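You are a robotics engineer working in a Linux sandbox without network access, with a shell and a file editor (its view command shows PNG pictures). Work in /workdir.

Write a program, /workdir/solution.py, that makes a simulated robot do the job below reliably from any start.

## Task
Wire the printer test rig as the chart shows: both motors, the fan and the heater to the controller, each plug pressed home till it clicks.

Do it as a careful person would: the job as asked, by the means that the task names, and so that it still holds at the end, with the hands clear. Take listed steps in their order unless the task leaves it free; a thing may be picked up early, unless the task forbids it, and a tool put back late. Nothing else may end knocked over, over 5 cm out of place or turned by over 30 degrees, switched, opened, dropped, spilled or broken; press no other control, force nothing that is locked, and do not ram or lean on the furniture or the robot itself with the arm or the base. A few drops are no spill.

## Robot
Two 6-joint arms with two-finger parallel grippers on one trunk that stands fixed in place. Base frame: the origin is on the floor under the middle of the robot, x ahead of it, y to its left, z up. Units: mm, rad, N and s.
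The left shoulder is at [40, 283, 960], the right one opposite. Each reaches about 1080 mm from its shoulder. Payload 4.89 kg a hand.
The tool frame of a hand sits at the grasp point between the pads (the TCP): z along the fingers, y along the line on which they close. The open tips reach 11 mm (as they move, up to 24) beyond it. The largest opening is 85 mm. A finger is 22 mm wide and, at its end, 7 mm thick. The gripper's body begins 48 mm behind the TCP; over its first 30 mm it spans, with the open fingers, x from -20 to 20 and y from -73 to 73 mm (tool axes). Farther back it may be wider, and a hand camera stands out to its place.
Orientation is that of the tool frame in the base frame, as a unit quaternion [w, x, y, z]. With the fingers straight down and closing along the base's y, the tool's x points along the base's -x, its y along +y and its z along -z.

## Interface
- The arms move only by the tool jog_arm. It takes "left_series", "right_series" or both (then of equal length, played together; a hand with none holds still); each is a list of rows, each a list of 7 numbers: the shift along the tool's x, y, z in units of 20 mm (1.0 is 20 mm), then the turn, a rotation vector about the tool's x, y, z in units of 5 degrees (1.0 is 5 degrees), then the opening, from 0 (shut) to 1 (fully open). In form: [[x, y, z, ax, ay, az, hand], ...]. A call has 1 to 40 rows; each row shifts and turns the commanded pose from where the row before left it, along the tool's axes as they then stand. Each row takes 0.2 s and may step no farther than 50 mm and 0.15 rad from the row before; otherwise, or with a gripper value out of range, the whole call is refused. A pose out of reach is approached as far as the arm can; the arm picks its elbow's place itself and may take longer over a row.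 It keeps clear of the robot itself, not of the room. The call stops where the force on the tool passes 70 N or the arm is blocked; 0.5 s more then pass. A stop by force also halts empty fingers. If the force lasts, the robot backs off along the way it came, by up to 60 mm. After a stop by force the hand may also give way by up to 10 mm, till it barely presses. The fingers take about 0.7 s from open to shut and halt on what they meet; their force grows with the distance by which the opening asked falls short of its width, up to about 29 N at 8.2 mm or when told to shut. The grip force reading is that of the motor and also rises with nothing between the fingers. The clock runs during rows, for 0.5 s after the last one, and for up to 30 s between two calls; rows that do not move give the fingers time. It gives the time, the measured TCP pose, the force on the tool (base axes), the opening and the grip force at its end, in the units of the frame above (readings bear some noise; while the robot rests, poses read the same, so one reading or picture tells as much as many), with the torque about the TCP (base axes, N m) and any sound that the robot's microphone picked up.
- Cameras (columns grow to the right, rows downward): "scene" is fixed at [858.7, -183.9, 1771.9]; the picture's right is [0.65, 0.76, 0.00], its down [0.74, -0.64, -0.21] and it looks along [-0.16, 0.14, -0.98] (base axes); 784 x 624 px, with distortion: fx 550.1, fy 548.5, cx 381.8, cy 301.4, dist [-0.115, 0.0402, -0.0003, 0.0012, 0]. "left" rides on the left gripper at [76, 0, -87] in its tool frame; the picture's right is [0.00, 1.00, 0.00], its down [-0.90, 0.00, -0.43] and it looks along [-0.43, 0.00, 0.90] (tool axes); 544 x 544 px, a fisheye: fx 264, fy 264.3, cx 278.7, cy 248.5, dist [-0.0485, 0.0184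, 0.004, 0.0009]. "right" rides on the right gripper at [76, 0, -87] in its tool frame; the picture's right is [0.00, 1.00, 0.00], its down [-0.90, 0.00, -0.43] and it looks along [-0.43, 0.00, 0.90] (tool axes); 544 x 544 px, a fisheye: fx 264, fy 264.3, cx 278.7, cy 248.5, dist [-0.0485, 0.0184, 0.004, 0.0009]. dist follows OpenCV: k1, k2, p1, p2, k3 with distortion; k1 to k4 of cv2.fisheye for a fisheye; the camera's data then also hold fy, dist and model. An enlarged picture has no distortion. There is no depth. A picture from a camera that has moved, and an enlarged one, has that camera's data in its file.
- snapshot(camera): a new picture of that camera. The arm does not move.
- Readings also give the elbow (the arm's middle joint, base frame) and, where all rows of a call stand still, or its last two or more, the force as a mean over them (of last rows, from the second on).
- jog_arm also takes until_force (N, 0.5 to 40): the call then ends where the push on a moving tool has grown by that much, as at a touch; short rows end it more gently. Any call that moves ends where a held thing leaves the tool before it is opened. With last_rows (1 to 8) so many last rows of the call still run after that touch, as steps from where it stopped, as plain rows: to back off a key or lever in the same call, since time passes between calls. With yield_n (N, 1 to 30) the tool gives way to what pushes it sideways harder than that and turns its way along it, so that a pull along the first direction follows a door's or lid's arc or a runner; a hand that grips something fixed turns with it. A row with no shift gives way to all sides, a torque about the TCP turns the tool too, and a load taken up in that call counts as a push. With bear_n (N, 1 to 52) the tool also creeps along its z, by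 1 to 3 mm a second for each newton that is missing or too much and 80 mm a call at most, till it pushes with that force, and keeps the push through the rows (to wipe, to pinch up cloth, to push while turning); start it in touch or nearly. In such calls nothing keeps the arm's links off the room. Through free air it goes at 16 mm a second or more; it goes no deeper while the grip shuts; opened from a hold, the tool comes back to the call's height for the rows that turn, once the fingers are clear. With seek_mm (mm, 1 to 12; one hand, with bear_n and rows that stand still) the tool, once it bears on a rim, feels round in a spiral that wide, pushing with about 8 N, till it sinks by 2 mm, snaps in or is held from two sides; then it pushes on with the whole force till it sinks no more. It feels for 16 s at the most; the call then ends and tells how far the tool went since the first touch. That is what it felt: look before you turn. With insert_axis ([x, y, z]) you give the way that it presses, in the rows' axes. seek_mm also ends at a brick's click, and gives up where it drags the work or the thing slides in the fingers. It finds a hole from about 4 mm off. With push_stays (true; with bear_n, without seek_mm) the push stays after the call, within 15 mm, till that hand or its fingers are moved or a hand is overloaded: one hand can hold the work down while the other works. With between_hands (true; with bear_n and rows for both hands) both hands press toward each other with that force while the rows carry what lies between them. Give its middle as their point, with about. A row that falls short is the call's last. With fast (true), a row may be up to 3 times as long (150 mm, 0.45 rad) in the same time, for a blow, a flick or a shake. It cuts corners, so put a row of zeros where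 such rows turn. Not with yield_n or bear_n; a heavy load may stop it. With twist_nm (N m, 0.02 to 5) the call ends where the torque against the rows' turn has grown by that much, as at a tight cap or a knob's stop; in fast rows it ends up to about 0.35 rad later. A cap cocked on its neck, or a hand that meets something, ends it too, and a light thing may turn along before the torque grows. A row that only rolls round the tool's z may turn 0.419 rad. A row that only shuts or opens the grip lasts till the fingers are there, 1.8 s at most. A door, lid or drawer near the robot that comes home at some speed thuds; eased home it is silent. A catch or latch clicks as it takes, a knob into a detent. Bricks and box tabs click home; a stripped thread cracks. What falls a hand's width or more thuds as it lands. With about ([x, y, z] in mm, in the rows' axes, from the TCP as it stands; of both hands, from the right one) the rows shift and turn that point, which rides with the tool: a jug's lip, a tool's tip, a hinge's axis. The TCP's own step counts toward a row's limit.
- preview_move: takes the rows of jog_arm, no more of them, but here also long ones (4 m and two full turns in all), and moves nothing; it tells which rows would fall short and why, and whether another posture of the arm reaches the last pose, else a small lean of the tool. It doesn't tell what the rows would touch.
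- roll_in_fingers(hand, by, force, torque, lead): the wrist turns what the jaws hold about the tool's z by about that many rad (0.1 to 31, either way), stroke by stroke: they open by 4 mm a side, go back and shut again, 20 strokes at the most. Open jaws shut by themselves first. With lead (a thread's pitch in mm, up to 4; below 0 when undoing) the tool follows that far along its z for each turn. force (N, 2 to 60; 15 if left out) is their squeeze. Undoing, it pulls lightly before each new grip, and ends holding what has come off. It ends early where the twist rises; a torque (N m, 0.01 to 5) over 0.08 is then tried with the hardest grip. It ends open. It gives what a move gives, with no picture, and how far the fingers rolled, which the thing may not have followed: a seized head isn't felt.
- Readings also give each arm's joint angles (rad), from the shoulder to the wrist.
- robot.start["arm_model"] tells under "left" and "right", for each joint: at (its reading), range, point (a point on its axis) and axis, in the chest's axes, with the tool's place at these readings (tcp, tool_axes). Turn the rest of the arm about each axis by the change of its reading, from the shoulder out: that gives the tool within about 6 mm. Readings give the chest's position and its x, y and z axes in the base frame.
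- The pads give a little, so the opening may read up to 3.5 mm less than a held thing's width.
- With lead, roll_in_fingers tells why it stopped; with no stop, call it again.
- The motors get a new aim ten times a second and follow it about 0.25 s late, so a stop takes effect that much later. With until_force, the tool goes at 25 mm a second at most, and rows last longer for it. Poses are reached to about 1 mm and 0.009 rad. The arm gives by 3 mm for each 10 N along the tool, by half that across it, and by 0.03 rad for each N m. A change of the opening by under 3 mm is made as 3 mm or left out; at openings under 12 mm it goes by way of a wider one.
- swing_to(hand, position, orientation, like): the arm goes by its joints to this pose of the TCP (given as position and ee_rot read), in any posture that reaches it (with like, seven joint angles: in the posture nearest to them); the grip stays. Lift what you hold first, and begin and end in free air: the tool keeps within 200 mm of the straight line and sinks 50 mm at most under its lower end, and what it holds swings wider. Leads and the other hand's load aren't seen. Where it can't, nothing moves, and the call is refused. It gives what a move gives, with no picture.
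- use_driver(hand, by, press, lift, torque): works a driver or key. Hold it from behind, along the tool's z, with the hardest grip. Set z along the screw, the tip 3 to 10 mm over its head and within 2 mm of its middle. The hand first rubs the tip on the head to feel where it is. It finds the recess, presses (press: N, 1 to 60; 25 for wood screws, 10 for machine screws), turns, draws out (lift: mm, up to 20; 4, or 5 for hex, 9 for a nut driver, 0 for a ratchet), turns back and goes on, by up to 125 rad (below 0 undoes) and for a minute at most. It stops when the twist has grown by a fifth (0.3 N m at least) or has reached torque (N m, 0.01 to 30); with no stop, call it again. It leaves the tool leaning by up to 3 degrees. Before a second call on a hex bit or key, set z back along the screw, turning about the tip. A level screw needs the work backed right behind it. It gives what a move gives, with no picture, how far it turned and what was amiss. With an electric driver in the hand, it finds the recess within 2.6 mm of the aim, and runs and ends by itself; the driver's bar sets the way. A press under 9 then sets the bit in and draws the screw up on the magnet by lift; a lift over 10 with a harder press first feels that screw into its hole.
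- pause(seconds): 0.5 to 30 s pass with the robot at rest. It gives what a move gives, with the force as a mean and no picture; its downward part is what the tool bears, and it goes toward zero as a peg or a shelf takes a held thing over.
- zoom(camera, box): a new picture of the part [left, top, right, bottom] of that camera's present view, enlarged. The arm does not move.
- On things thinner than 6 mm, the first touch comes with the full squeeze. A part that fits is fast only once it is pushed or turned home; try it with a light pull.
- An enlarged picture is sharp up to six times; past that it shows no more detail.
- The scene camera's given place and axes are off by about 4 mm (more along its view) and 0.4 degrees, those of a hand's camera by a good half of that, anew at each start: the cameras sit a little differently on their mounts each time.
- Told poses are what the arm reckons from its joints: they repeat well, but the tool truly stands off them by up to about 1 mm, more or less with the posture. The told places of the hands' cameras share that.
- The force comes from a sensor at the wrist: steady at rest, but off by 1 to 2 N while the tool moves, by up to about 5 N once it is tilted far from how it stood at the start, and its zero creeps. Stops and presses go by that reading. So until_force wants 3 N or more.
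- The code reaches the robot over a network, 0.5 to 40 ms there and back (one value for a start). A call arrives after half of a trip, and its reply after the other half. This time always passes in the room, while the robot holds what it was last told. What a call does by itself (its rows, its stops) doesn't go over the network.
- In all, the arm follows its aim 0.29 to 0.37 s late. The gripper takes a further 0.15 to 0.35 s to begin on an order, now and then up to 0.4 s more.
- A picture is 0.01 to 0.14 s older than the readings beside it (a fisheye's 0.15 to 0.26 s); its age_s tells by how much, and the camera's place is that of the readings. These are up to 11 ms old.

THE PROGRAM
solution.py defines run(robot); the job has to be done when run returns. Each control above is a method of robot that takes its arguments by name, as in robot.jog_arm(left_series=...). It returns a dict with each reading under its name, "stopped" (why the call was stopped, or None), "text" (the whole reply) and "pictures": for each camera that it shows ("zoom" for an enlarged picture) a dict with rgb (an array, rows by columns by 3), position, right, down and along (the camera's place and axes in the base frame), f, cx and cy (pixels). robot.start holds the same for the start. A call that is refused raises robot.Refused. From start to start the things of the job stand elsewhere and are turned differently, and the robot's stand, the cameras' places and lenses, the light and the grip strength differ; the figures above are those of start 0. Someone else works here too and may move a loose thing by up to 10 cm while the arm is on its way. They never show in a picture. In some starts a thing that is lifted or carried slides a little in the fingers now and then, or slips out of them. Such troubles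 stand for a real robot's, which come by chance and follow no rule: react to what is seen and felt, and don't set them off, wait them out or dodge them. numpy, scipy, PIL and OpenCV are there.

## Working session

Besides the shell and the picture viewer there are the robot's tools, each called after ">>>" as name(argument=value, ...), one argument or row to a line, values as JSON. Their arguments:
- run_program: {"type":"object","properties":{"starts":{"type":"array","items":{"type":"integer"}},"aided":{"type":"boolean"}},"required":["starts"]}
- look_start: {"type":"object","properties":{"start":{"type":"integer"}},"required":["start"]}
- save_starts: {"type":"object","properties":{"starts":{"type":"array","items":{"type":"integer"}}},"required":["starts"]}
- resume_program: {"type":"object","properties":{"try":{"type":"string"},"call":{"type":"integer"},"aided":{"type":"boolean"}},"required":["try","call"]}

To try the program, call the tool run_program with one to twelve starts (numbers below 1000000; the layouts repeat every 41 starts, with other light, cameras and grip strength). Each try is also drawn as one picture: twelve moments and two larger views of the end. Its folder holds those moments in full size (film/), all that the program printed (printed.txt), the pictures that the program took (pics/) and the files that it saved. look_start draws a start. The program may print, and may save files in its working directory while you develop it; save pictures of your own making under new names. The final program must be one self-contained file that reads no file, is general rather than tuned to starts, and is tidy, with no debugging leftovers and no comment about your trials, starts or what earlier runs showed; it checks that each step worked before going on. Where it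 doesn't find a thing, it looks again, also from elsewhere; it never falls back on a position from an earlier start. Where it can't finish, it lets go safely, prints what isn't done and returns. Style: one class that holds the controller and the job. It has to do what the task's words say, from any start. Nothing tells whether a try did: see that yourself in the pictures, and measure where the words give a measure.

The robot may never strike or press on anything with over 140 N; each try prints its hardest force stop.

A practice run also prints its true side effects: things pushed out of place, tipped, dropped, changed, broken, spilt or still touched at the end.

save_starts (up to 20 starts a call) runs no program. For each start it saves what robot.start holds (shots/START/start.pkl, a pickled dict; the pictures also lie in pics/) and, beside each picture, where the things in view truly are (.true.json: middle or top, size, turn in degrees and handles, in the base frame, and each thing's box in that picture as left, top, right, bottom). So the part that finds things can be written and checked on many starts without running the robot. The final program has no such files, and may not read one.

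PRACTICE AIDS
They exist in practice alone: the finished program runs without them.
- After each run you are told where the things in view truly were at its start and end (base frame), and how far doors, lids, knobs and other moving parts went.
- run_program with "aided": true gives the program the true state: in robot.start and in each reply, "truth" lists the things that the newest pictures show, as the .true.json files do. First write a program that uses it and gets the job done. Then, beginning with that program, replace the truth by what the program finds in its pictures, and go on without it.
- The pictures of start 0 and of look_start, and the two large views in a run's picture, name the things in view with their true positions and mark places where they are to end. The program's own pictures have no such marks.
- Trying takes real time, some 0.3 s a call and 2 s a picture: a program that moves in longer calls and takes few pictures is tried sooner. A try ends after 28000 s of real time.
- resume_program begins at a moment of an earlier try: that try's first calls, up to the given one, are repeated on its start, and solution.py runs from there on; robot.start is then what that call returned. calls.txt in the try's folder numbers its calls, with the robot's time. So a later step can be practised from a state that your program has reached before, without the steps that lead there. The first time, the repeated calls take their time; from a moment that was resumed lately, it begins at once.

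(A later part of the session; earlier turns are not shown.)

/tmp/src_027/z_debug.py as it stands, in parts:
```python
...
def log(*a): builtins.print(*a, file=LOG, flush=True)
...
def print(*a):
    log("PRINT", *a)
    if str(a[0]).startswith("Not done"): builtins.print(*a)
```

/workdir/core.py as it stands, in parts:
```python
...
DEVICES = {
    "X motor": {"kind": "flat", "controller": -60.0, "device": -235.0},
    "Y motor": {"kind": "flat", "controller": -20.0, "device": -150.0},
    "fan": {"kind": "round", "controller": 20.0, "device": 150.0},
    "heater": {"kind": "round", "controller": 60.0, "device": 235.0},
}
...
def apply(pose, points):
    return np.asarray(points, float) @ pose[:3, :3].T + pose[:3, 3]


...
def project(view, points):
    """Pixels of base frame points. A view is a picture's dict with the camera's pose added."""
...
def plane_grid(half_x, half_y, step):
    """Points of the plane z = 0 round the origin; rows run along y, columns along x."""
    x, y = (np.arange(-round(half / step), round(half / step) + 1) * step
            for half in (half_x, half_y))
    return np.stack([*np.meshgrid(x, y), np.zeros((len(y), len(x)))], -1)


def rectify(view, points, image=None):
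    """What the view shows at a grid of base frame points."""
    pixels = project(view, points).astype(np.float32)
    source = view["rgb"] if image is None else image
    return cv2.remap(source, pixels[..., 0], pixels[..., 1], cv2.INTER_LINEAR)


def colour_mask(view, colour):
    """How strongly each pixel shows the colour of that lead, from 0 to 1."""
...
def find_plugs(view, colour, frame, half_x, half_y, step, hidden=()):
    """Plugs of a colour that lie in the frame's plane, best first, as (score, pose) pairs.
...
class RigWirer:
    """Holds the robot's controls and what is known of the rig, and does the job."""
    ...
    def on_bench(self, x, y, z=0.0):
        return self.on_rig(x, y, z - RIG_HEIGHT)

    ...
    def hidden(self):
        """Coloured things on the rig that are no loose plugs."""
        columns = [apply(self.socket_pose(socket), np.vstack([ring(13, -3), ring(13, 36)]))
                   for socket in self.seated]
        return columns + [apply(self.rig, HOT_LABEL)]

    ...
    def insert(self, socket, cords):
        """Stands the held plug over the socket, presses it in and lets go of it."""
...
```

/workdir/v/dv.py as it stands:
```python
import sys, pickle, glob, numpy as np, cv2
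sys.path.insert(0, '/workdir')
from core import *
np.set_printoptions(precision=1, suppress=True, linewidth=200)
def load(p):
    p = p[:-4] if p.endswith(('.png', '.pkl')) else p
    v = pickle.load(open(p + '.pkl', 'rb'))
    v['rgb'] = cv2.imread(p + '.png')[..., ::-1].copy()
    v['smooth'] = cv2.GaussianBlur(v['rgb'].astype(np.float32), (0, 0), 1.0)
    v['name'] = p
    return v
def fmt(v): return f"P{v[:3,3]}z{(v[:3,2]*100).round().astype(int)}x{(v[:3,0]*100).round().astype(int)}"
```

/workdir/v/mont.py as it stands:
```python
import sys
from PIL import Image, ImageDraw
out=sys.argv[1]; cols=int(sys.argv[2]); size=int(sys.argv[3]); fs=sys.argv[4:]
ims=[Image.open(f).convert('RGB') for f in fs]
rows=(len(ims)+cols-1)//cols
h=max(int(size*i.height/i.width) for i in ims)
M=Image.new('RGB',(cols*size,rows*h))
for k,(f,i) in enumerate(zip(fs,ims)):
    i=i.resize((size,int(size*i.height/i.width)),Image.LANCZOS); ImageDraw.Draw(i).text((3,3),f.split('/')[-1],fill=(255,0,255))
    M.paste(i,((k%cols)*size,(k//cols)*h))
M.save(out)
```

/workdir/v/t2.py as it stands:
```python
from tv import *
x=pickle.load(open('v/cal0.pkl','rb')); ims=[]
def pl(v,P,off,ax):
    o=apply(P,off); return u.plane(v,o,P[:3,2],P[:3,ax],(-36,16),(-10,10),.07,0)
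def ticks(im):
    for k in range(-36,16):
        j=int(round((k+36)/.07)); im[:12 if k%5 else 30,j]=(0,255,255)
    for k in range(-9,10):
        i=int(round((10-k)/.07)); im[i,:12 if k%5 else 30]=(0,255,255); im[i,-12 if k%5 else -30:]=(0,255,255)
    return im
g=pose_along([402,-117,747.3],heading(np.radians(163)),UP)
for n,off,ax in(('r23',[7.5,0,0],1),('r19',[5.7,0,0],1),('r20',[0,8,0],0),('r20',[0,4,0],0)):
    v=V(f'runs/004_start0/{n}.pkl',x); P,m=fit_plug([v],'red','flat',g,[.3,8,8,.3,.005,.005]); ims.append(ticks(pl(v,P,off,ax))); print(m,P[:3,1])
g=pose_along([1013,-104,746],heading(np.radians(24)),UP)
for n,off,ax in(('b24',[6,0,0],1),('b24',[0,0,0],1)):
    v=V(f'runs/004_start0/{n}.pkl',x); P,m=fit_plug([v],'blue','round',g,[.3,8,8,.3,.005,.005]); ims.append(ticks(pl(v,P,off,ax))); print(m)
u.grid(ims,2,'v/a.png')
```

View /tmp/m.png

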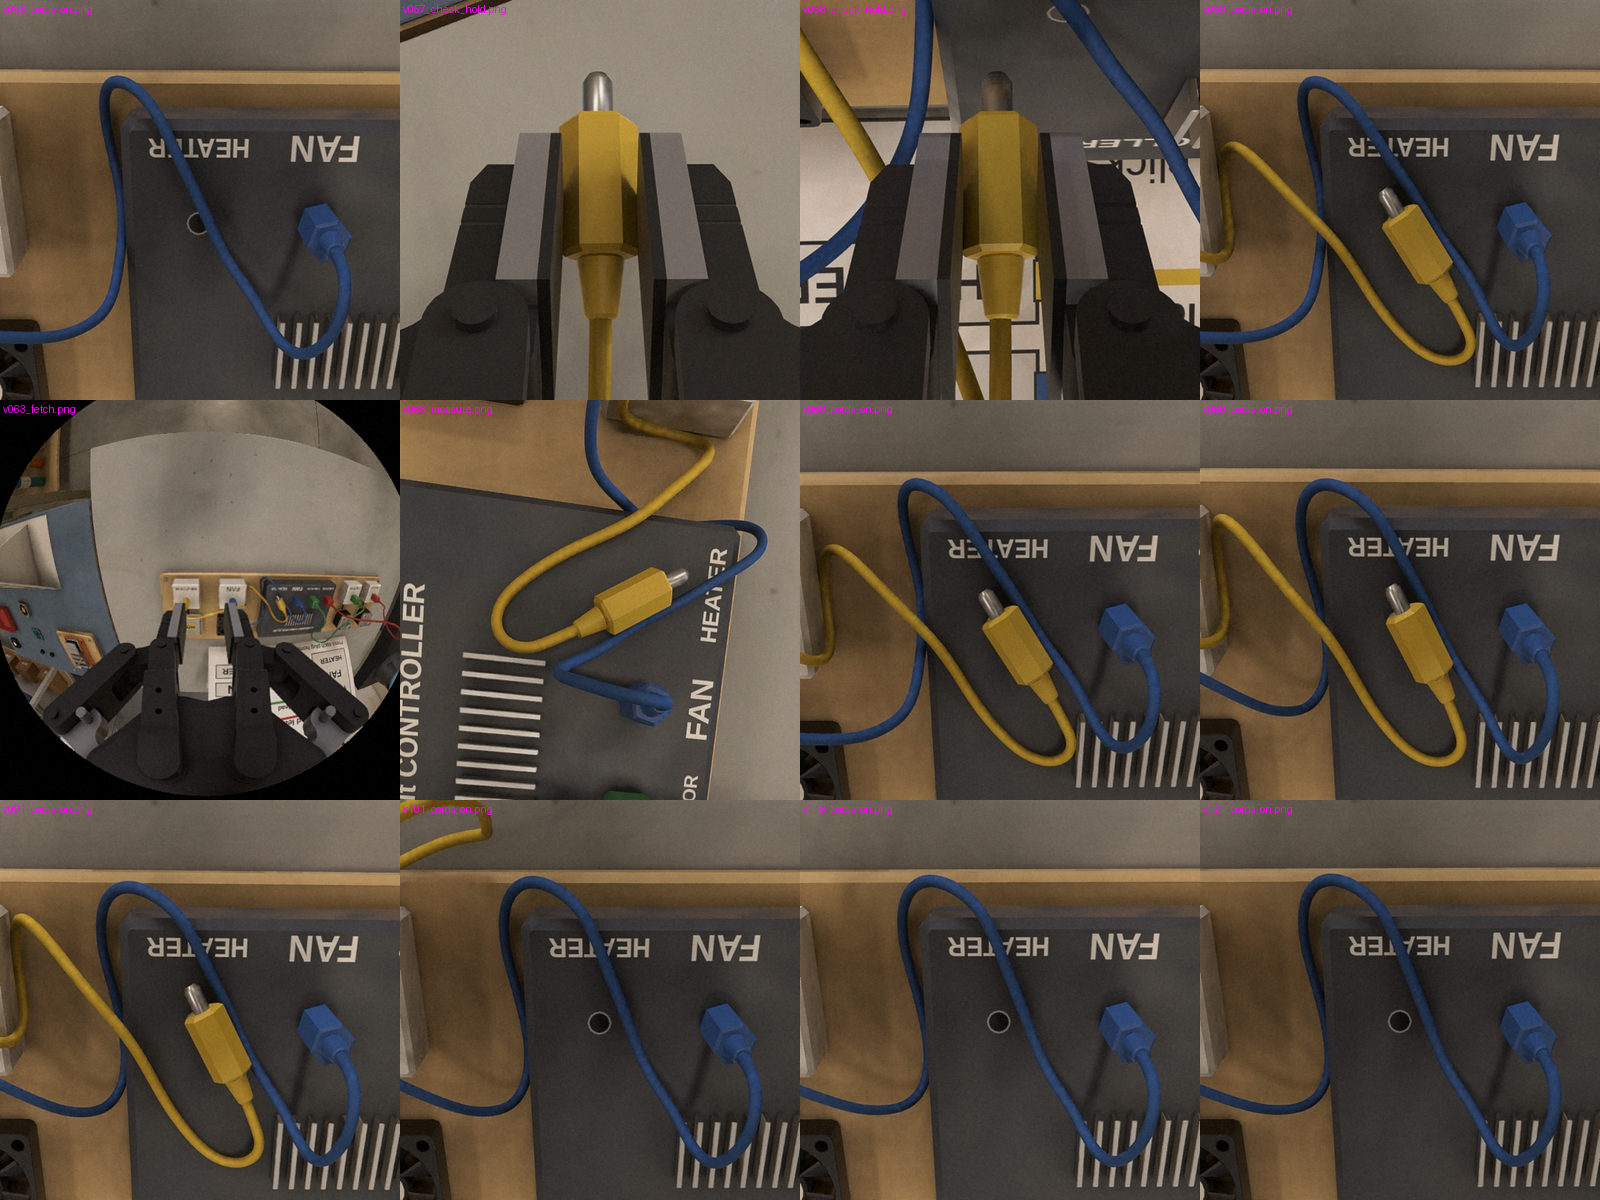

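```bash
cd /workdir && python3 - <<'E'
import re,glob,numpy as np
rows=[]
for f in sorted(glob.glob('runs/0[12]*/log.txt')+glob.glob('runs/03*/log.txt')):
    if f<'runs/018': continue
    L=open(f).read().split('\n'); cur=None; ctx=None
    for i,l in enumerate(L):
        if l.startswith('> connect'): ctx=l.split()[2]
        m=re.match(r'> press ([\d.]+) (\d+)',l)
        if m: cur=dict(home=float(m[1]),most=m[2],z=[],F=[],snap=None); continue
        if cur is not None:
            m=re.match(r'\s+\d+ t\S+ P\[\s*(\S+)\s+(\S+)\s+([\d.]+)\s*\].* F \[\s*(\S+)\s+(\S+)\s+([-\d.]+)\s*\]',l)
            if m:
                cur['z'].append(float(m[3])-cur['home']); cur['F'].append(float(m[6]))
                if 'snap' in l: cur['snap']=len(cur['z'])-1
            if l.startswith('< press') or l.startswith('> let_go'):
                if cur['snap'] is not None and cur['most']=='20':
                    nxt=' '.join(L[i:i+4])
                    rows.append((f.split('/')[1],ctx,cur['z'][cur['snap']],cur['F'][cur['snap']],cur['z'][-1],cur['F'][-1],'under' in nxt))
                cur=None
for kind in ('flat','round'):
    R=[r for r in rows if (('motor' in r[1] or r[1] in('[X','[Y'))==(kind=='flat'))]
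    a=np.array([r[2:6] for r in R]); print(kind,len(R)); print(np.percentile(a,[0,1,10,50,90,99,100],axis=0).round(1))
    for r in sorted(R,key=lambda r:-r[4])[:8]: print('  ',r[0],r[1],np.round(r[2:6],1),r[6])
E
```

```text
flat 122
[[-2.1 -5.7 -2.  -5.7]
 [-1.4  5.7 -1.3 -4.4]
 [-0.9  7.5 -0.8 -2. ]
 [-0.5 10.  -0.4  0.8]
 [-0.1 13.   0.   3. ]
 [ 0.2 15.3  0.3  3.9]
 [ 0.5 17.1  0.5  4.2]]
   028_start57 [X [ 0.1 12.   0.5 -1.6] False
   027_start6 [Y [ 0.2  9.1  0.4 -0.6] False
   030_start51 [Y [ 0.1 11.6  0.2  2.5] False
   030_start88 [X [ 0.1 12.   0.2 -1.1] False
   028_start54 [Y [ 0.  11.7  0.2  1.6] False
   028_start50 [Y [0.5 8.5 0.2 3.4] False
   028_start49 [X [-0.  11.4  0.1 -1.7] False
   030_start99 [X [ 0.   8.7  0.1 -4.5] False
round 124
[[-1.6  4.8 -1.3 -3.2]
 [-1.4  7.3 -1.3 -2.9]
 [-1.   8.6 -0.9  0. ]
 [-0.6 11.  -0.5  2.2]
 [-0.1 14.1 -0.   4.3]
 [ 0.6 16.6  0.2  5.9]
 [ 1.4 20.6  2.3  6.1]]
   030_start43 [heater,controller] [ 0.6 20.6  2.3  6.1] True
   028_start54 [heater,controller] [ 0.1 11.5  0.2  1.5] False
   028_start50 [fan,device] [-0.1 13.3  0.2  2.3] False
   028_start50 [heater,controller] [ 0.1 12.2  0.2  0. ] False
   027_start6 [heater,controller] [-0.1 10.6  0.2 -0.4] False
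   030_start99 [heater,controller] [ 0.1  9.8  0.2 -3. ] False
   028_start54 [fan,controller] [-0.  10.7  0.1  0.9] False
   028_start50 [fan,controller] [-0.1 10.4  0.1  0.6] False
```

```bash
cd /workdir && for R in runs/030_start43 runs/030_start60; do echo == $R; awk '/> relocate/{f=1} /! connect/{if(f)print; f=0} f{print}' $R/log.txt | grep -v "pic v\|truth" | cut -c1-250; done | head -90
```

```text
== runs/030_start43
> relocate [heater,controller] P[672.  104.1 747.7]z[ 57 -82   0]x[  0   0 100] #343
> plan_relocation [heater,controller] P[672.  104.1 747.7]z[ 57 -82   0]x[  0   0 100] #343
    344 t551.7 P[637.1  60.9 963.8]z[  0  14 -99]x[  0 -99 -14] F [ 0.3 -0.8 -0.6] w 26.4 0.0 
    347 t554.3 P[635.1 -40.3 939.7]z[  1  58 -82]x[  0 -82 -58] F [0.5 0.6 1.2] w 26.4 0.0 
    350 t559.5 P[535.3  62.6 940. ]z[ 57   0 -82]x[-82   0 -57] F [-0.2 -0.5 -0.7] w 26.4 0.0 
< plan_relocation [P[678.9  77.9 822.5]z[   0    0 -100]x[  2 100   0],P[670.6  99.5 977.3]z[   0    0 -100]x[  2 100   0],[P[764.6 -73.3 926.5]z[   0    0 -100]x[-100    0    0],P[795.4 -73.3 818.2]z[   0    0 -100]x[-100    0    0],P[829.3 -73.3 77
    353 t564.5 P[678.8  77.1 872.6]z[   0    0 -100]x[  3 100   0] F [ 0.6  0.1 -0.1] w 19.7 0.0 
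    354 t565.8 P[679.2  77.4 828.4]z[   0    0 -100]x[  3 100   0] F [ 0.4 -0.3  0.5] w 19.7 0.1 
    355 t567.7 P[678.5  78.2 820.7]z[   1    0 -100]x[  2 100   0] F [-0.4 -0.4  0.3] w 19.7 0.1 {'until_force': 3}
    356 t569.8 P[678.5  78.2 820.7]z[   1    0 -100]x[  2 100   0] F [-0.2 -0.8  0. ] w 0.0 31.1 
! relocate Setback('the fingers missed the cord')
! fetch Setback('the fingers missed the cord')
! connect Setback('the fingers missed the cord')
> relocate [heater,controller] P[672.  104.1 747.7]z[ 57 -82   0]x[  0   0 100] #382
> plan_relocation [heater,controller] P[672.  104.1 747.7]z[ 57 -82   0]x[  0   0 100] #382
    383 t613.0 P[636.4  61.2 963.8]z[  0  14 -99]x[  0 -99 -14] F [ 0.7  0.1 -0.2] w 26.1 0.2 
    386 t615.6 P[637.2 -39.9 939.8]z[  0  58 -82]x[  0 -82 -58] F [ 0.   0.5 -0.2] w 26.1 0.1 
    389 t621.0 P[534.5  62.2 939.1]z[ 57   0 -82]x[-82   0 -57] F [-0.7 -1.1 -0.4] w 26.1 0.1 
< plan_relocation [P[783.3  75.8 831.2]z[   0    0 -100]x[-99  11   0],P[ 712.4   98.7 1001.2]z[   0    0 -100]x[-99  11   0],[P[717.2 -80.7 941.7]z[   0    0 -100]x[-87 -50   0],P[790.2 -38.7 822.7]z[   0    0 -100]x[-87 -50   0],P[831.2 -15.1 771.7
    392 t625.4 P[783.3  74.9 880.8]z[   0   -1 -100]x[-99  11   0] F [ 0.5 -0.2 -0.3] w 18.8 0.1 
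    393 t626.7 P[783.1  77.8 839.1]z[   0    1 -100]x[-99  12   0] F [0.9 3.1 3.1] w 19.1 1.4 
    394 t628.8 P[783.4  75.2 829.7]z[   0    0 -100]x[-99  12   0] F [0.7 2.3 4.8] w 19.1 1.8 {'until_force': 3}
    395 t632.0 P[782.7  76.2 831.9]z[   0    0 -100]x[-99  11   0] F [0.6 1.3 2.8] w 6.7 39.1  stopped in row 2 (right hand): the held thing left the tool; the commanded pose is now the measured one
    396 t633.3 P[782.2  76.4 835.3]z[   0    0 -100]x[-99  11   0] F [-0.7 -0.3 -0.1] w 6.1 37.2 {'until_force': 6} stopped in row 2 (right hand): the force on the tool changed by as much as was asked; the commanded pose now l
    397 t634.4 P[781.8  74.5 835.5]z[   0    1 -100]x[-100    9    0] F [-0.4  0.7  1.5] w 6.1 37.3 {'until_force': 7} stopped in row 2 (right hand): the force on the tool changed by as much as was asked; the commanded pose now l
! relocate Setback("the arm was stopped: stopped in row 2 (right hand): the force on the tool changed by as much as was asked; the commanded pose now lies on the row's line, as far along as the tool got")
! fetch Setback("the arm was stopped: stopped in row 2 (right hand): the force on the tool changed by as much as was asked; the commanded pose now lies on the row's line, as far along as the tool got")
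! connect Setback("the arm was stopped: stopped in row 2 (right hand): the force on the tool changed by as much as was asked; the commanded pose now lies on the row's line, as far along as the tool got")
> relocate [heater,controller] P[671.  100.5 747.7]z[ 50 -87   0]x[  0   0 100] #423
> plan_relocation [heater,controller] P[671.  100.5 747.7]z[ 50 -87   0]x[  0   0 100] #423
    424 t674.2 P[640.5  60.8 963.6]z[  0  14 -99]x[  0 -99 -14] F [ 0.8 -0.5  0.2] w 26.1 0.0 
    427 t677.0 P[640.2 -39.9 939.6]z[  0  58 -82]x[  1 -82 -58] F [-0.1  0.7  0.1] w 26.1 0.0 
    430 t682.1 P[538.3  62.4 940. ]z[ 57   0 -82]x[-82   0 -57] F [ 0.6 -1.3 -0.6] w 26.1 0.0 
< plan_relocation [P[670.9  96.9 825.7]z[  3  34 -94]x[ 8 94 34],P[667.5 106.6 935.5]z[  3  34 -94]x[ 8 94 34],[P[664.9 -73.2 883.9]z[-34   0 -94]x[-94   0  34],P[677.3 -73.2 807. ]z[-34   0 -94]x[-94   0  34],P[702.3 -73.2 774.1]z[-34   0 -94]x[-94 
    433 t688.8 P[671.2  96.9 875.4]z[  3  33 -94]x[ 8 94 34] F [0.  0.2 0.5] w 18.8 0.0 
    434 t690.1 P[670.9  97.3 832. ]z[  3  34 -94]x[ 8 94 34] F [0.7 1.1 0.7] w 18.8 0.0 
    435 t692.0 P[671.   96.9 823.6]z[  3  34 -94]x[ 8 94 34] F [ 0.7 -0.3  0.8] w 18.8 0.1 {'until_force': 3}
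    436 t694.2 P[670.9  96.9 823.6]z[  3  35 -94]x[ 8 93 35] F [ 0.5 -0.5  0.3] w 0.0 31.4 
! relocate Setback('the fingers missed the cord')
! fetch Setback('the fingers missed the cord')
! connect Setback('the fingers missed the cord')
> relocate [heater,controller] P[671.  100.5 747.7]z[ 50 -87   0]x[  0   0 100] #459
> plan_relocation [heater,controller] P[671.  100.5 747.7]z[ 50 -87   0]x[  0   0 100] #459
    460 t732.6 P[638.9  61.3 963.8]z[  0  14 -99]x[  0 -99 -14] F [ 0.  -0.3  0.6] w 26.1 0.1 
    463 t735.4 P[640.9 -39.8 939.9]z[  0  57 -82]x[  0 -82 -57] F [0.3 0.7 0.2] w 26.1 0.0 
    466 t740.6 P[537.9  62.  940.5]z[ 57   1 -82]x[-82   0 -57] F [-1.  -0.5 -0.7] w 26.1 0.0 
< plan_relocation [P[723.6  75.3 801.7]z[ 32 -12 -94]x[ 88 -34  34],P[689.7  96.2 971.7]z[ 32 -12 -94]x[ 88 -34  34],[P[777.3 -93.5 944.1]z[  3  34 -94]x[ 8 94 34],P[817.8 -23.5 825.1]z[  3  34 -94]x[ 8 94 34],P[841.1  16.8 774.1]z[  3  34 -94]x[ 8 9
    469 t747.7 P[722.6  74.9 851.2]z[ 32 -13 -94]x[ 88 -34  34] F [ 0.2  0.  -0.4] w 18.8 0.1 
    470 t749.0 P[724.1  74.8 808.1]z[ 32 -12 -94]x[ 88 -34  35] F [ 0.4 -0.3  0.5] w 18.8 0.1 
    471 t751.2 P[724.5  75.5 800.5]z[ 32 -13 -94]x[ 88 -34  34] F [ 1.6 -0.7  0.6] w 18.8 0.0 {'until_force': 3} stopped in row 6 (right hand): the force on the tool changed by as much as was asked; the commanded pose now l
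    472 t753.0 P[724.5  75.5 800.5]z[ 32 -13 -94]x[ 88 -34  34] F [ 0.6 -0.5  0.3] w 2.3 38.7 
    473 t760.8 P[689.3  96.6 972.6]z[ 32 -13 -94]x[ 88 -34  34] F [ 0.2 -1.3 -0.7] w 2.3 38.8 {'until_force': 6}
    474 t770.0 P[777.9 -93.1 942.9]z[  3  34 -94]x[ 8 94 35] F [ 0.5 -0.1 -0.5] w 1.7 39.3 {'until_force': 7}
    475 t779.2 P[840.1  17.  773.9]z[  3  34 -94]x[ 8 94 34] F [ 0.8 -0.7  1.3] w 1.7 38.7 {'until_force': 6}
    476 t781.2 P[840.1  17.  773.9]z[  3  34 -94]x[ 8 94 34] F [ 0.6 -0.1  0.7] w 25.5 0.0 
    477 t782.3 P[840.2  16.7 843.8]z[  3  34 -94]x[ 8 94 34] F [ 0.6  0.2 -0.1] w 25.5 0.1 
! fetch Setback('the plug lay awkwardly and was moved')
! connect Setback('the plug lay awkwardly and was moved')
> relocate [heater,controller] P[841.  -12.7 747.7]z[ 42 -91   0]x[  0   0 100] #552
> plan_relocation [heater,controller] P[841.  -12.7 747.7]z[ 42 -91   0]x[  0   0 100] #552
    553 t897.6 P[814.7  42.7 964.2]z[  0  14 -99]x[  0 -99 -14] F [0.7 0.  0.2] w 25.5 0.0 
    556 t900.7 P[814.5 -58.1 939.7]z[  1  58 -82]x[  0 -82 -58] F [0.7 0.9 0. ] w 25.5 0.1 
    559 t905.7 P[712.8  42.9 939.5]z[ 58   0 -82]x[-82   0 -58] F [ 0.6 -0.9 -0.7] w 25.5 0.0 
< plan_relocation [P[777.3  21.1 764.7]z[   0    0 -100]x[34 94  0],P[812.5   7.3 885.4]z[   0    0 -100]x[34 94  0],[P[ 872.5 -122.   892.4]z[   0    0 -100]x[100  -9   0],P[ 858.9 -114.1  808. ]z[   0    0 -100]x[100  -9   0],P[ 835.4 -100.5  771.7
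    562 t911.3 P[777.9  21.4 815.2]z[   0    0 -100]x[35 94  0] F [ 0.7 -0.4 -0.1] w 18.8 0.0 
    563 t912.5 P[777.5  20.7 770. ]z[   0    0 -100]x[34 94  0] F [ 0.8 -0.3  0.5] w 18.8 0.1 
    564 t914.3 P[776.9  21.3 764.2]z[   0    0 -100]x[34 94  0] F [ 1.1 -0.8  0.1] w 18.8 0.1 {'until_force': 3} stopped in row 5 (right hand): the force on the tool changed by as much as was asked; the commanded pose now l
    565 t916.2 P[777.   21.1 764.2]z[   0    0 -100]x[34 94  0] F [ 1.4 -1.2  0. ] w 2.3 38.8 
    566 t922.1 P[811.7   6.9 886.1]z[   1    0 -100]x[35 94  1] F [ 0.6 -0.8 -0.1] w 2.3 38.8 {'until_force': 6}
    567 t928.1 P[846.7 -64.8 886.8]z[   0    0 -100]x[-60 -80   0] F [ 1.6  3.6 -1.5] w 2.3 38.7 {'until_force': 7} stopped in row 27 (right hand): the force on the tool changed by as much as was asked; the commanded pose now 
! relocate Setback("the arm was stopped: stopped in row 27 (right hand): the force on the tool changed by as much as was asked; the commanded pose now lies on the row's line, as far along as the tool got")
! fetch Setback("the arm was stopped: stopped in row 27 (right hand): the force on the tool changed by as much as was asked; the commanded pose now lies on the row's line, as far along as the tool got")
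! connect Setback("the arm was stopped: stopped in row 27 (right hand): the force on the tool changed by as much as was asked; the commanded pose now lies on the row's line, as far along as the tool got")
== runs/030_start60
> relocate [heater,controller] P[842.1 160.1 747.5]z[84 54  0]x[  0   0 100] #291
> plan_relocation [heater,controller] P[842.1 160.1 747.5]z[84 54  0]x[  0   0 100] #291
    292 t483.3 P[790.   60.2 962.6]z[  0  14 -99]x[  0 -99 -14] F [ 1.1 -0.5  0. ] w 25.6 0.1 
    295 t486.2 P[788.8 -39.9 939.2]z[  0  57 -82]x[  0 -82 -57] F [ 0.8 -0.6 -1.3] w 25.6 0.0 
    298 t491.1 P[688.5  61.8 938.7]z[ 57   0 -82]x[-82   0 -57] F [-0.7 -0.6 -1.9] w 25.6 0.1 
< plan_relocation [P[825.3  39.7 774.1]z[   0    0 -100]x[100   8   0],P[825.3  39.7 944.1]z[   0    0 -100]x[100   8   0],[P[882.6 -95.5 941.5]z[   0    0 -100]x[ 50 -87   0],P[852.1 -42.7 822.5]z[   0    0 -100]x[ 50 -87   0],P[831.3  -6.7 771.5]z[
    301 t499.2 P[825.2  39.7 824.2]z[   0    0 -100]x[100   7   0] F [ 0.3 -0.9 -0.1] w 18.7 0.0 
    302 t500.4 P[825.3  40.2 780.7]z[  -1    0 -100]x[100   8  -1] F [ 0.5 -0.7  1.9] w 18.7 0.1 
    303 t501.9 P[825.5  40.1 779.3]z[  -1    0 -100]x[100   7  -1] F [ 0.4 -0.2  2. ] w 18.7 0.6 {'until_force': 3} stopped in row 5 (right hand): the force on the tool changed by as much as was asked; the commanded pose now l
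    304 t503.8 P[825.5  40.1 779.6]z[  -1    0 -100]x[100   7  -1] F [0.4 0.  1.3] w 0.0 24.1 
! relocate Setback('the fingers missed the cord')
! fetch Setback('the fingers missed the cord')
! connect Setback('the fingers missed the cord')
```

```bash
cd /workdir && R=runs/030_start60; awk '/> connect \[heater,controller\]/{f=1} f{print}' $R/log.txt | cut -c1-190 | grep -v "^    [0-9]" | head -48; R2=runs/030_start47;  awk '/> connect \[heater,controller\]/{f=1} f{print}' $R2/log.txt | cut -c1-230 | grep -v "^    [0-9]" | head -24; awk '/> connect \[heater,controller\]/{f=1} f{print}' $R2/log.txt | grep -A12 "< plan_relocation" | cut -c1-200; ls $R/d | grep png | sed -n 54,66p; ls $R2/d | grep png | sed -n 52,60p
```

```text
> connect [heater,controller] #282
> cords_on [heater,controller] #282
    pic v053_cords_on
< cords_on 0 0
> fetch [heater,controller] #285
    pic v054_fetch
> measure heater P[842.1 160.1 747.5]z[84 54  0]x[  0   0 100] #288
    pic v055_measure
< measure [{..},None]
> relocate [heater,controller] P[842.1 160.1 747.5]z[84 54  0]x[  0   0 100] #291
> plan_relocation [heater,controller] P[842.1 160.1 747.5]z[84 54  0]x[  0   0 100] #291
    pic v056_plan_relocation
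    pic v057_plan_relocation
    pic v058_plan_relocation
< plan_relocation [P[825.3  39.7 774.1]z[   0    0 -100]x[100   8   0],P[825.3  39.7 944.1]z[   0    0 -100]x[100   8   0],[P[882.6 -95.5 941.5]z[   0    0 -100]x[ 50 -87   0],P[852.1 -42.7 
! relocate Setback('the fingers missed the cord')
! fetch Setback('the fingers missed the cord')
! connect Setback('the fingers missed the cord')
PRINT heater controller: the fingers missed the cord
> recover [heater,controller] #304
> connect [heater,controller] #306
> cords_on [heater,controller] #306
    pic v059_cords_on
< cords_on 0 0
> fetch [heater,controller] #309
    pic v060_fetch
> measure heater P[948.2  39.5 747.5]z[-99  13   0]x[  0   0 100] #312
    pic v061_measure
< fit_plug [P[973.5  38.3 746.6]z[100   0   0]x[  0   0 100],0.98]
< measure [{..},P[973.5  38.3 746.6]z[100   0   0]x[  0   0 100]]
< finger_room [45.00,45.00]
< plan_grasp [P[944.2  38.4 766.8]z[ 71   0 -71]x[71  0 71],P[ 6.4  0.  35. ]z[71  0 71]x[ 71   0 -71],21.00]
> take heater P[973.5  38.3 746.6]z[100   0   0]x[  0   0 100] [P[944.2  38.4 766.8]z[ 71   0 -71]x[71  0 71],P[ 6.4  0.  35. ]z[71  0 71]x[ 71   0 -71],21.00] #315
    pic v062_take
      truth in tool yellow plug [-23.8   0.6  48.8] 90.0 90 [962.0, 38.0, 746.0]
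< fit_plug [P[973.5  38.1 746.6]z[100   0   0]x[  0   0 100],0.91]
> check_hold #322
    pic v063_check_hold
      truth in tool yellow plug [-2.2 -0.5 27.3] 91.0 90 [962.0, 38.0, 816.0]
< fit_held [P[974.2  37.8 815.8]z[100   2   1]x[ -1   1 100],0.00,0.60]
> insert [heater,controller] #324
> way_in [heater,controller] #324
< way_in [[0. 0. 0.]]
> check_hold #327
    pic v064_check_hold
      truth in tool blue plug [11.8 40.1 40.2] -121.0 2 [650.0, 81.0, 792.0]
      truth in tool yellow plug [-2.4 -0.6 26.6] -33.0 2 [691.0, 81.0, 811.0]
< fit_held [P[690.4  81.  798.8]z[   0   -3 -100]x[   0 -100    3],0.00,0.66]
> connect [heater,controller] #283
> cords_on [heater,controller] #283
    pic v053_cords_on
< cords_on 0 0
> fetch [heater,controller] #286
    pic v054_fetch
> measure heater P[917.1 -17.4 747.6]z[-38 -92   0]x[  0   0 100] #289
    pic v055_measure
< fit_plug [P[917.1 -19.  746.7]z[-35 -94   0]x[  0   0 100],1.00]
< measure [{..},P[917.1 -19.  746.7]z[-35 -94   0]x[  0   0 100]]
< finger_room [45.00,45.00]
> relocate [heater,controller] P[917.1 -17.4 747.6]z[-38 -92   0]x[  0   0 100] #292
> plan_relocation [heater,controller] P[917.1 -17.4 747.6]z[-38 -92   0]x[  0   0 100] #292
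    pic v056_plan_relocation
    pic v057_plan_relocation
    pic v058_plan_relocation
! plan_relocation Setback('the cord of an awkward plug cannot be reached')
! relocate Setback('the cord of an awkward plug cannot be reached')
! fetch Setback('the cord of an awkward plug cannot be reached')
! connect Setback('the cord of an awkward plug cannot be reached')
PRINT heater controller: the cord of an awkward plug cannot be reached
> recover [heater,controller] #301
> connect [heater,controller] #303
> cords_on [heater,controller] #303
< plan_relocation [P[932.   21.3 768.8]z[ 25  72 -64]x[21 61 77],P[923.6  -2.6 846.3]z[ 25  72 -64]x[21 61 77],[P[ 799.9 -133.4  849. ]z[  0  77 -64]x[ 0 64 77],P[ 799.9 -130.6  794.7]z[  0  77 -64]x[
    402 t621.1 P[932.2  21.2 819.3]z[ 25  72 -64]x[21 61 76] F [ 2.7 -1.2  0.5] w 18.8 0.1 
    403 t622.4 P[931.6  20.9 775.2]z[ 26  72 -64]x[21 60 77] F [ 1.9 -2.5  1.7] w 18.4 0.1 
    404 t623.6 P[931.7  20.8 774.5]z[ 26  72 -64]x[21 61 77] F [ 2.4 -1.7 -0.5] w 18.8 0.1 {'until_force': 3} stopped in row 3 (right hand): the force on the tool changed by as much as was asked; the 
    405 t625.5 P[931.7  22.2 774.7]z[ 26  72 -64]x[21 61 77] F [ 2.8 -1.2  0.2] w 2.4 24.5 
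    406 t629.5 P[923.8  -3.2 846.2]z[ 25  72 -64]x[21 61 77] F [ 2.1 -0.7 -0.4] w 2.4 24.7 {'until_force': 6}
    407 t637.4 P[ 800.1 -132.8  849.3]z[  0  76 -64]x[ 1 64 76] F [ 2.4 -0.9  0. ] w 2.4 25.2 {'until_force': 7}
    408 t641.5 P[ 799.8 -111.9  772.3]z[  0  77 -64]x[ 0 64 77] F [ 2.  -1.5  0. ] w 2.4 24.6 {'until_force': 6}
    409 t643.6 P[ 799.8 -111.9  772.3]z[  0  77 -64]x[ 0 64 77] F [ 2.4 -1.5  0.1] w 26.4 0.1 
    410 t644.7 P[ 799.3 -112.6  841.7]z[  0  77 -64]x[ 0 64 77] F [ 2.2 -1.3 -0.7] w 26.4 0.1 
! fetch Setback('the plug lay awkwardly and was moved')
! connect Setback('the plug lay awkwardly and was moved')
PRINT heater controller: the plug lay awkwardly and was moved
v054_fetch.png
v055_measure.png
v056_plan_relocation.png
v057_plan_relocation.png
v058_plan_relocation.png
v059_cords_on.png
v060_fetch.png
v061_measure.png
v062_take.png
v063_check_hold.png
v064_check_hold.png
v065_standing_height.png
v066_standing_height.png
v052_check_hold.png
v053_cords_on.png
v054_fetch.png
v055_measure.png
v056_plan_relocation.png
v057_plan_relocation.png
v058_plan_relocation.png
v059_cords_on.png
v060_fetch.png
```

```bash
cd /workdir && R=runs/030_start60; R2=runs/030_start47; python3 v/mont.py /tmp/m.png 4 480 $R/d/v054*.png $R/d/v055*.png $R/d/v056*.png $R/d/v060*.png $R2/d/v054*.png $R2/d/v056*.png $R2/d/v057*.png $R2/d/v058*.png; cat /tmp/t2.py
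```

```text
import sys; sys.path.insert(0,'/workdir/v')
from dv import *
import time, core
def mk(v):
    w=RigWirer.__new__(RigWirer); w.foot=np.array([60,-420,960.]); w.other_foot=np.array([60,420,960.]); w.blocked=[]; w.opening=26
    w.rig=v['rig']; w.seated=v['seated']; w.used_spots=[]; w.used_holds=[]; w.colours=dict(zip(DEVICES,("red","green","blue","yellow"))); return w
for run,ids,ov,sock in eval(sys.argv[1]):
    L=lambda i: load(glob.glob(f'runs/{run}/d/v{i:03d}_*.png')[0])
    V=[L(i) for i in ids]; w=mk(V[0]); w.overview=L(ov)
    rough=find_plugs(w.overview,w.colours[sock[0]],w.on_bench(-40,-110,7),470,250,1.5,w.hidden())[0][1]
    it=iter(V); w.aim=lambda *a:None; w.look=lambda *a:next(it)
    _h=cord_holds
    def ch(*a):
        r=_h(*a); print('cord',len(a[0]),'holds',len(r),[ (h[0].round(),round(h[2])) for h in r[:3]]); return r
    core.cord_holds=ch
    _r=w.reachable_tips
    def rt(*a):
        r=_r(*a)
        if r is not None: print('  reach',a[0])
        return r
    w.reachable_tips=rt
    _f=w.free_spots
    def fs(*a):
        r=list(itertools.islice(_f(*a),8)); print('  spots',len(r),a[3]); return iter(r)
    w.free_spots=fs
    t=time.time()
    try:
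        p,h,way=w.plan_relocation(sock,rough); print(fmt(rough),"\n ",fmt(p),fmt(h),[fmt(x) for x in way],w.used_spots,time.time()-t)
    except Setback as e: print(e,time.time()-t)
```

View /tmp/m.png

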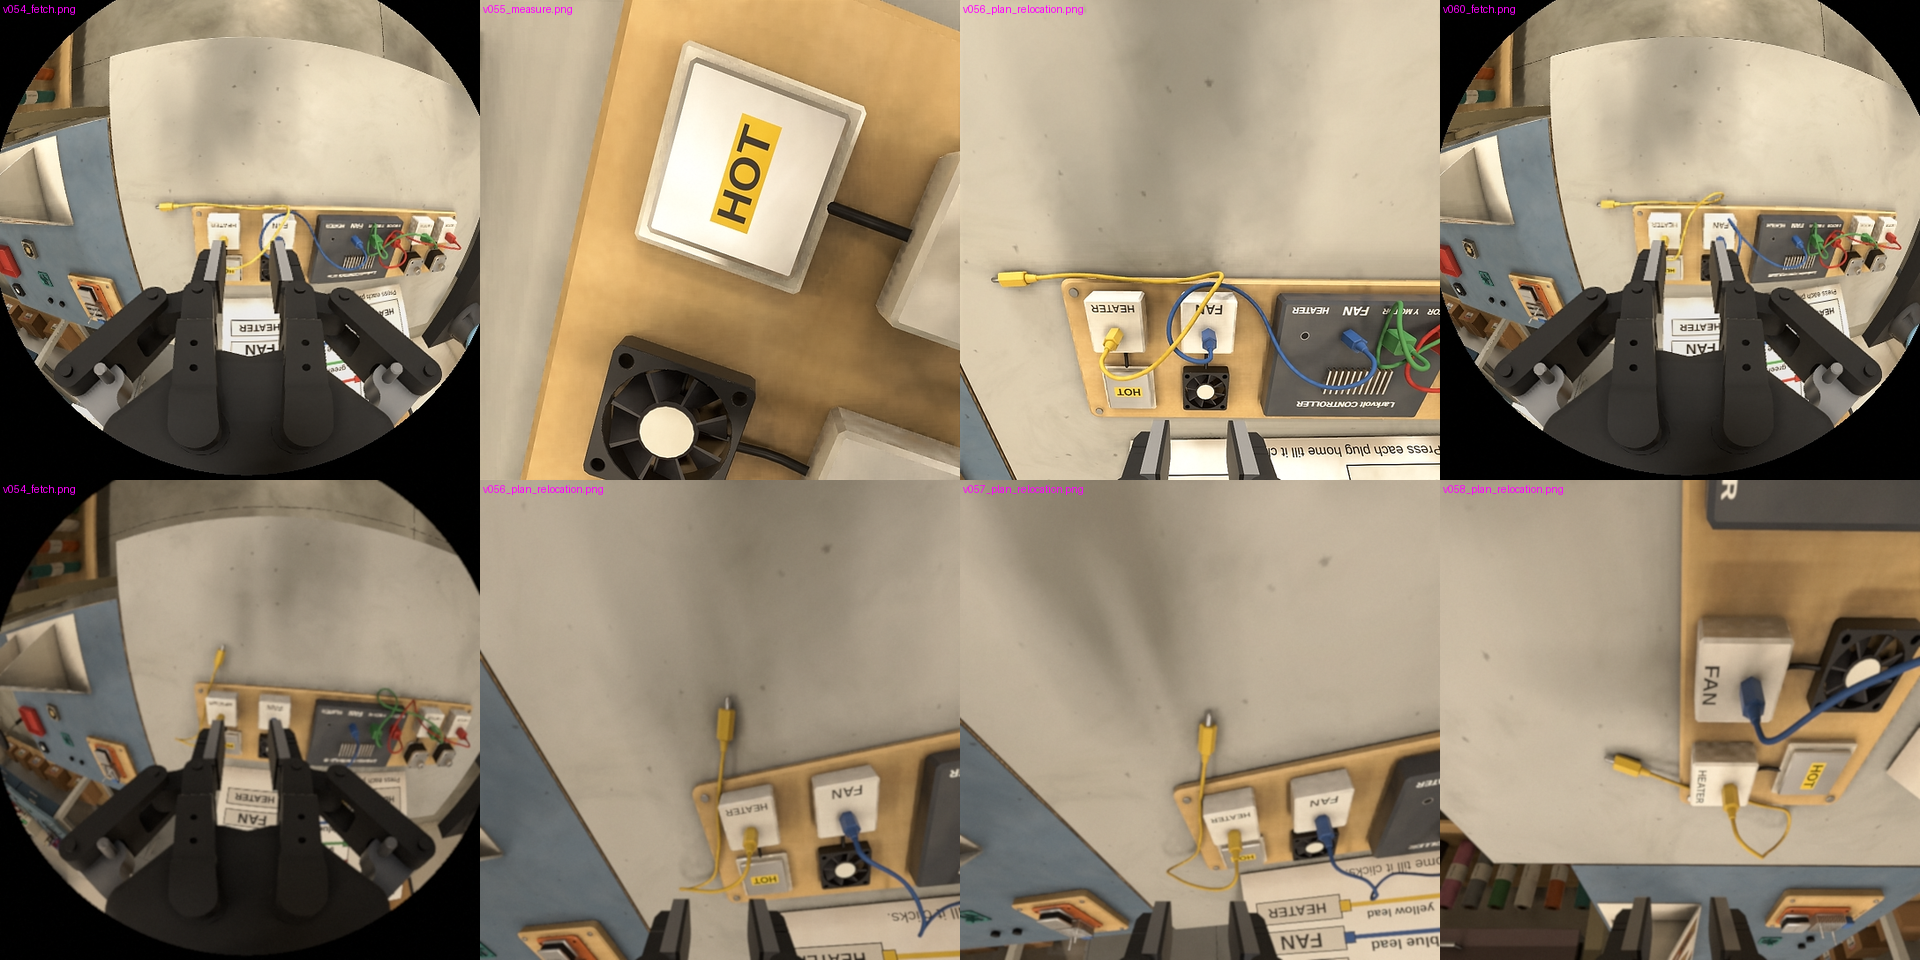

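```bash
cd /workdir && cat > /tmp/t3.py <<'E'
import sys; sys.path.insert(0,'/workdir/v')
from dv import *
def mk(v):
    w=RigWirer.__new__(RigWirer); w.foot=np.array([60,-420,960.]); w.other_foot=np.array([60,420,960.]); w.blocked=[]; w.opening=26
    w.rig=v['rig']; w.seated=v['seated']; w.used_spots=[]; w.used_holds=[]; w.colours=dict(zip(DEVICES,("red","green","blue","yellow"))); return w
out=[]
for n in ('v054_fetch','v060_fetch'):
    v=load('runs/030_start60/d/'+n); w=mk(v); print(v['white'])
    for s,p in find_plugs(v,'yellow',w.on_bench(-40,-110,7),470,250,1.5,w.hidden()): print(round(s,2),fmt(p))
    g=apply(w.on_bench(200,-20,7),plane_grid(200,120,0.6))
    out.append(np.hstack([rectify(v,g),np.repeat((rectify(v,g,colour_mask(v,'yellow'))*255).astype(np.uint8)[...,None],3,2)]))
    for q in ([962,35,747],[842,140,750],[760,140,750]):
        px=project(v,np.array(q,float)).round().astype(int); c=v['rgb'][px[1],px[0]]; print(q,c,cv2.cvtColor((c/v['white']).astype(np.float32)[None,None],cv2.COLOR_RGB2HSV)[0,0]*(1,100,100))
cv2.imwrite('/tmp/m.png',np.vstack(out)[...,::-1])
E
python3 /tmp/t3.py; python3 /tmp/t2.py "(('030_start47',(56,57,58),54,('heater','controller')),)"
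```

```text
[223. 206. 178.]
0.54 P[842.1 160.1 747.5]z[84 54  0]x[  0   0 100]
[962, 35, 747] [221 199 107] [56.2 39.3 99.1]
[842, 140, 750] [171 152 123] [37.1  9.9 76.7]
[760, 140, 750] [183 176 168] [223.6  13.1  94.4]
[223. 206. 178.]
0.53 P[948.2  39.5 747.5]z[-99  13   0]x[  0   0 100]
[962, 35, 747] [247 222 101] [ 56.7  48.8 110.8]
[842, 140, 750] [214 195 162] [44.2  5.2 96. ]
[760, 140, 750] [182 175 166] [222.8  12.5  93.3]
cord 528 holds 59 [(array([953.,  88., 754.]), 99), (array([953.,  89., 757.]), 103), (array([953.,  90., 754.]), 104)]
the cord of an awkward plug cannot be reached 0.7346382141113281
```

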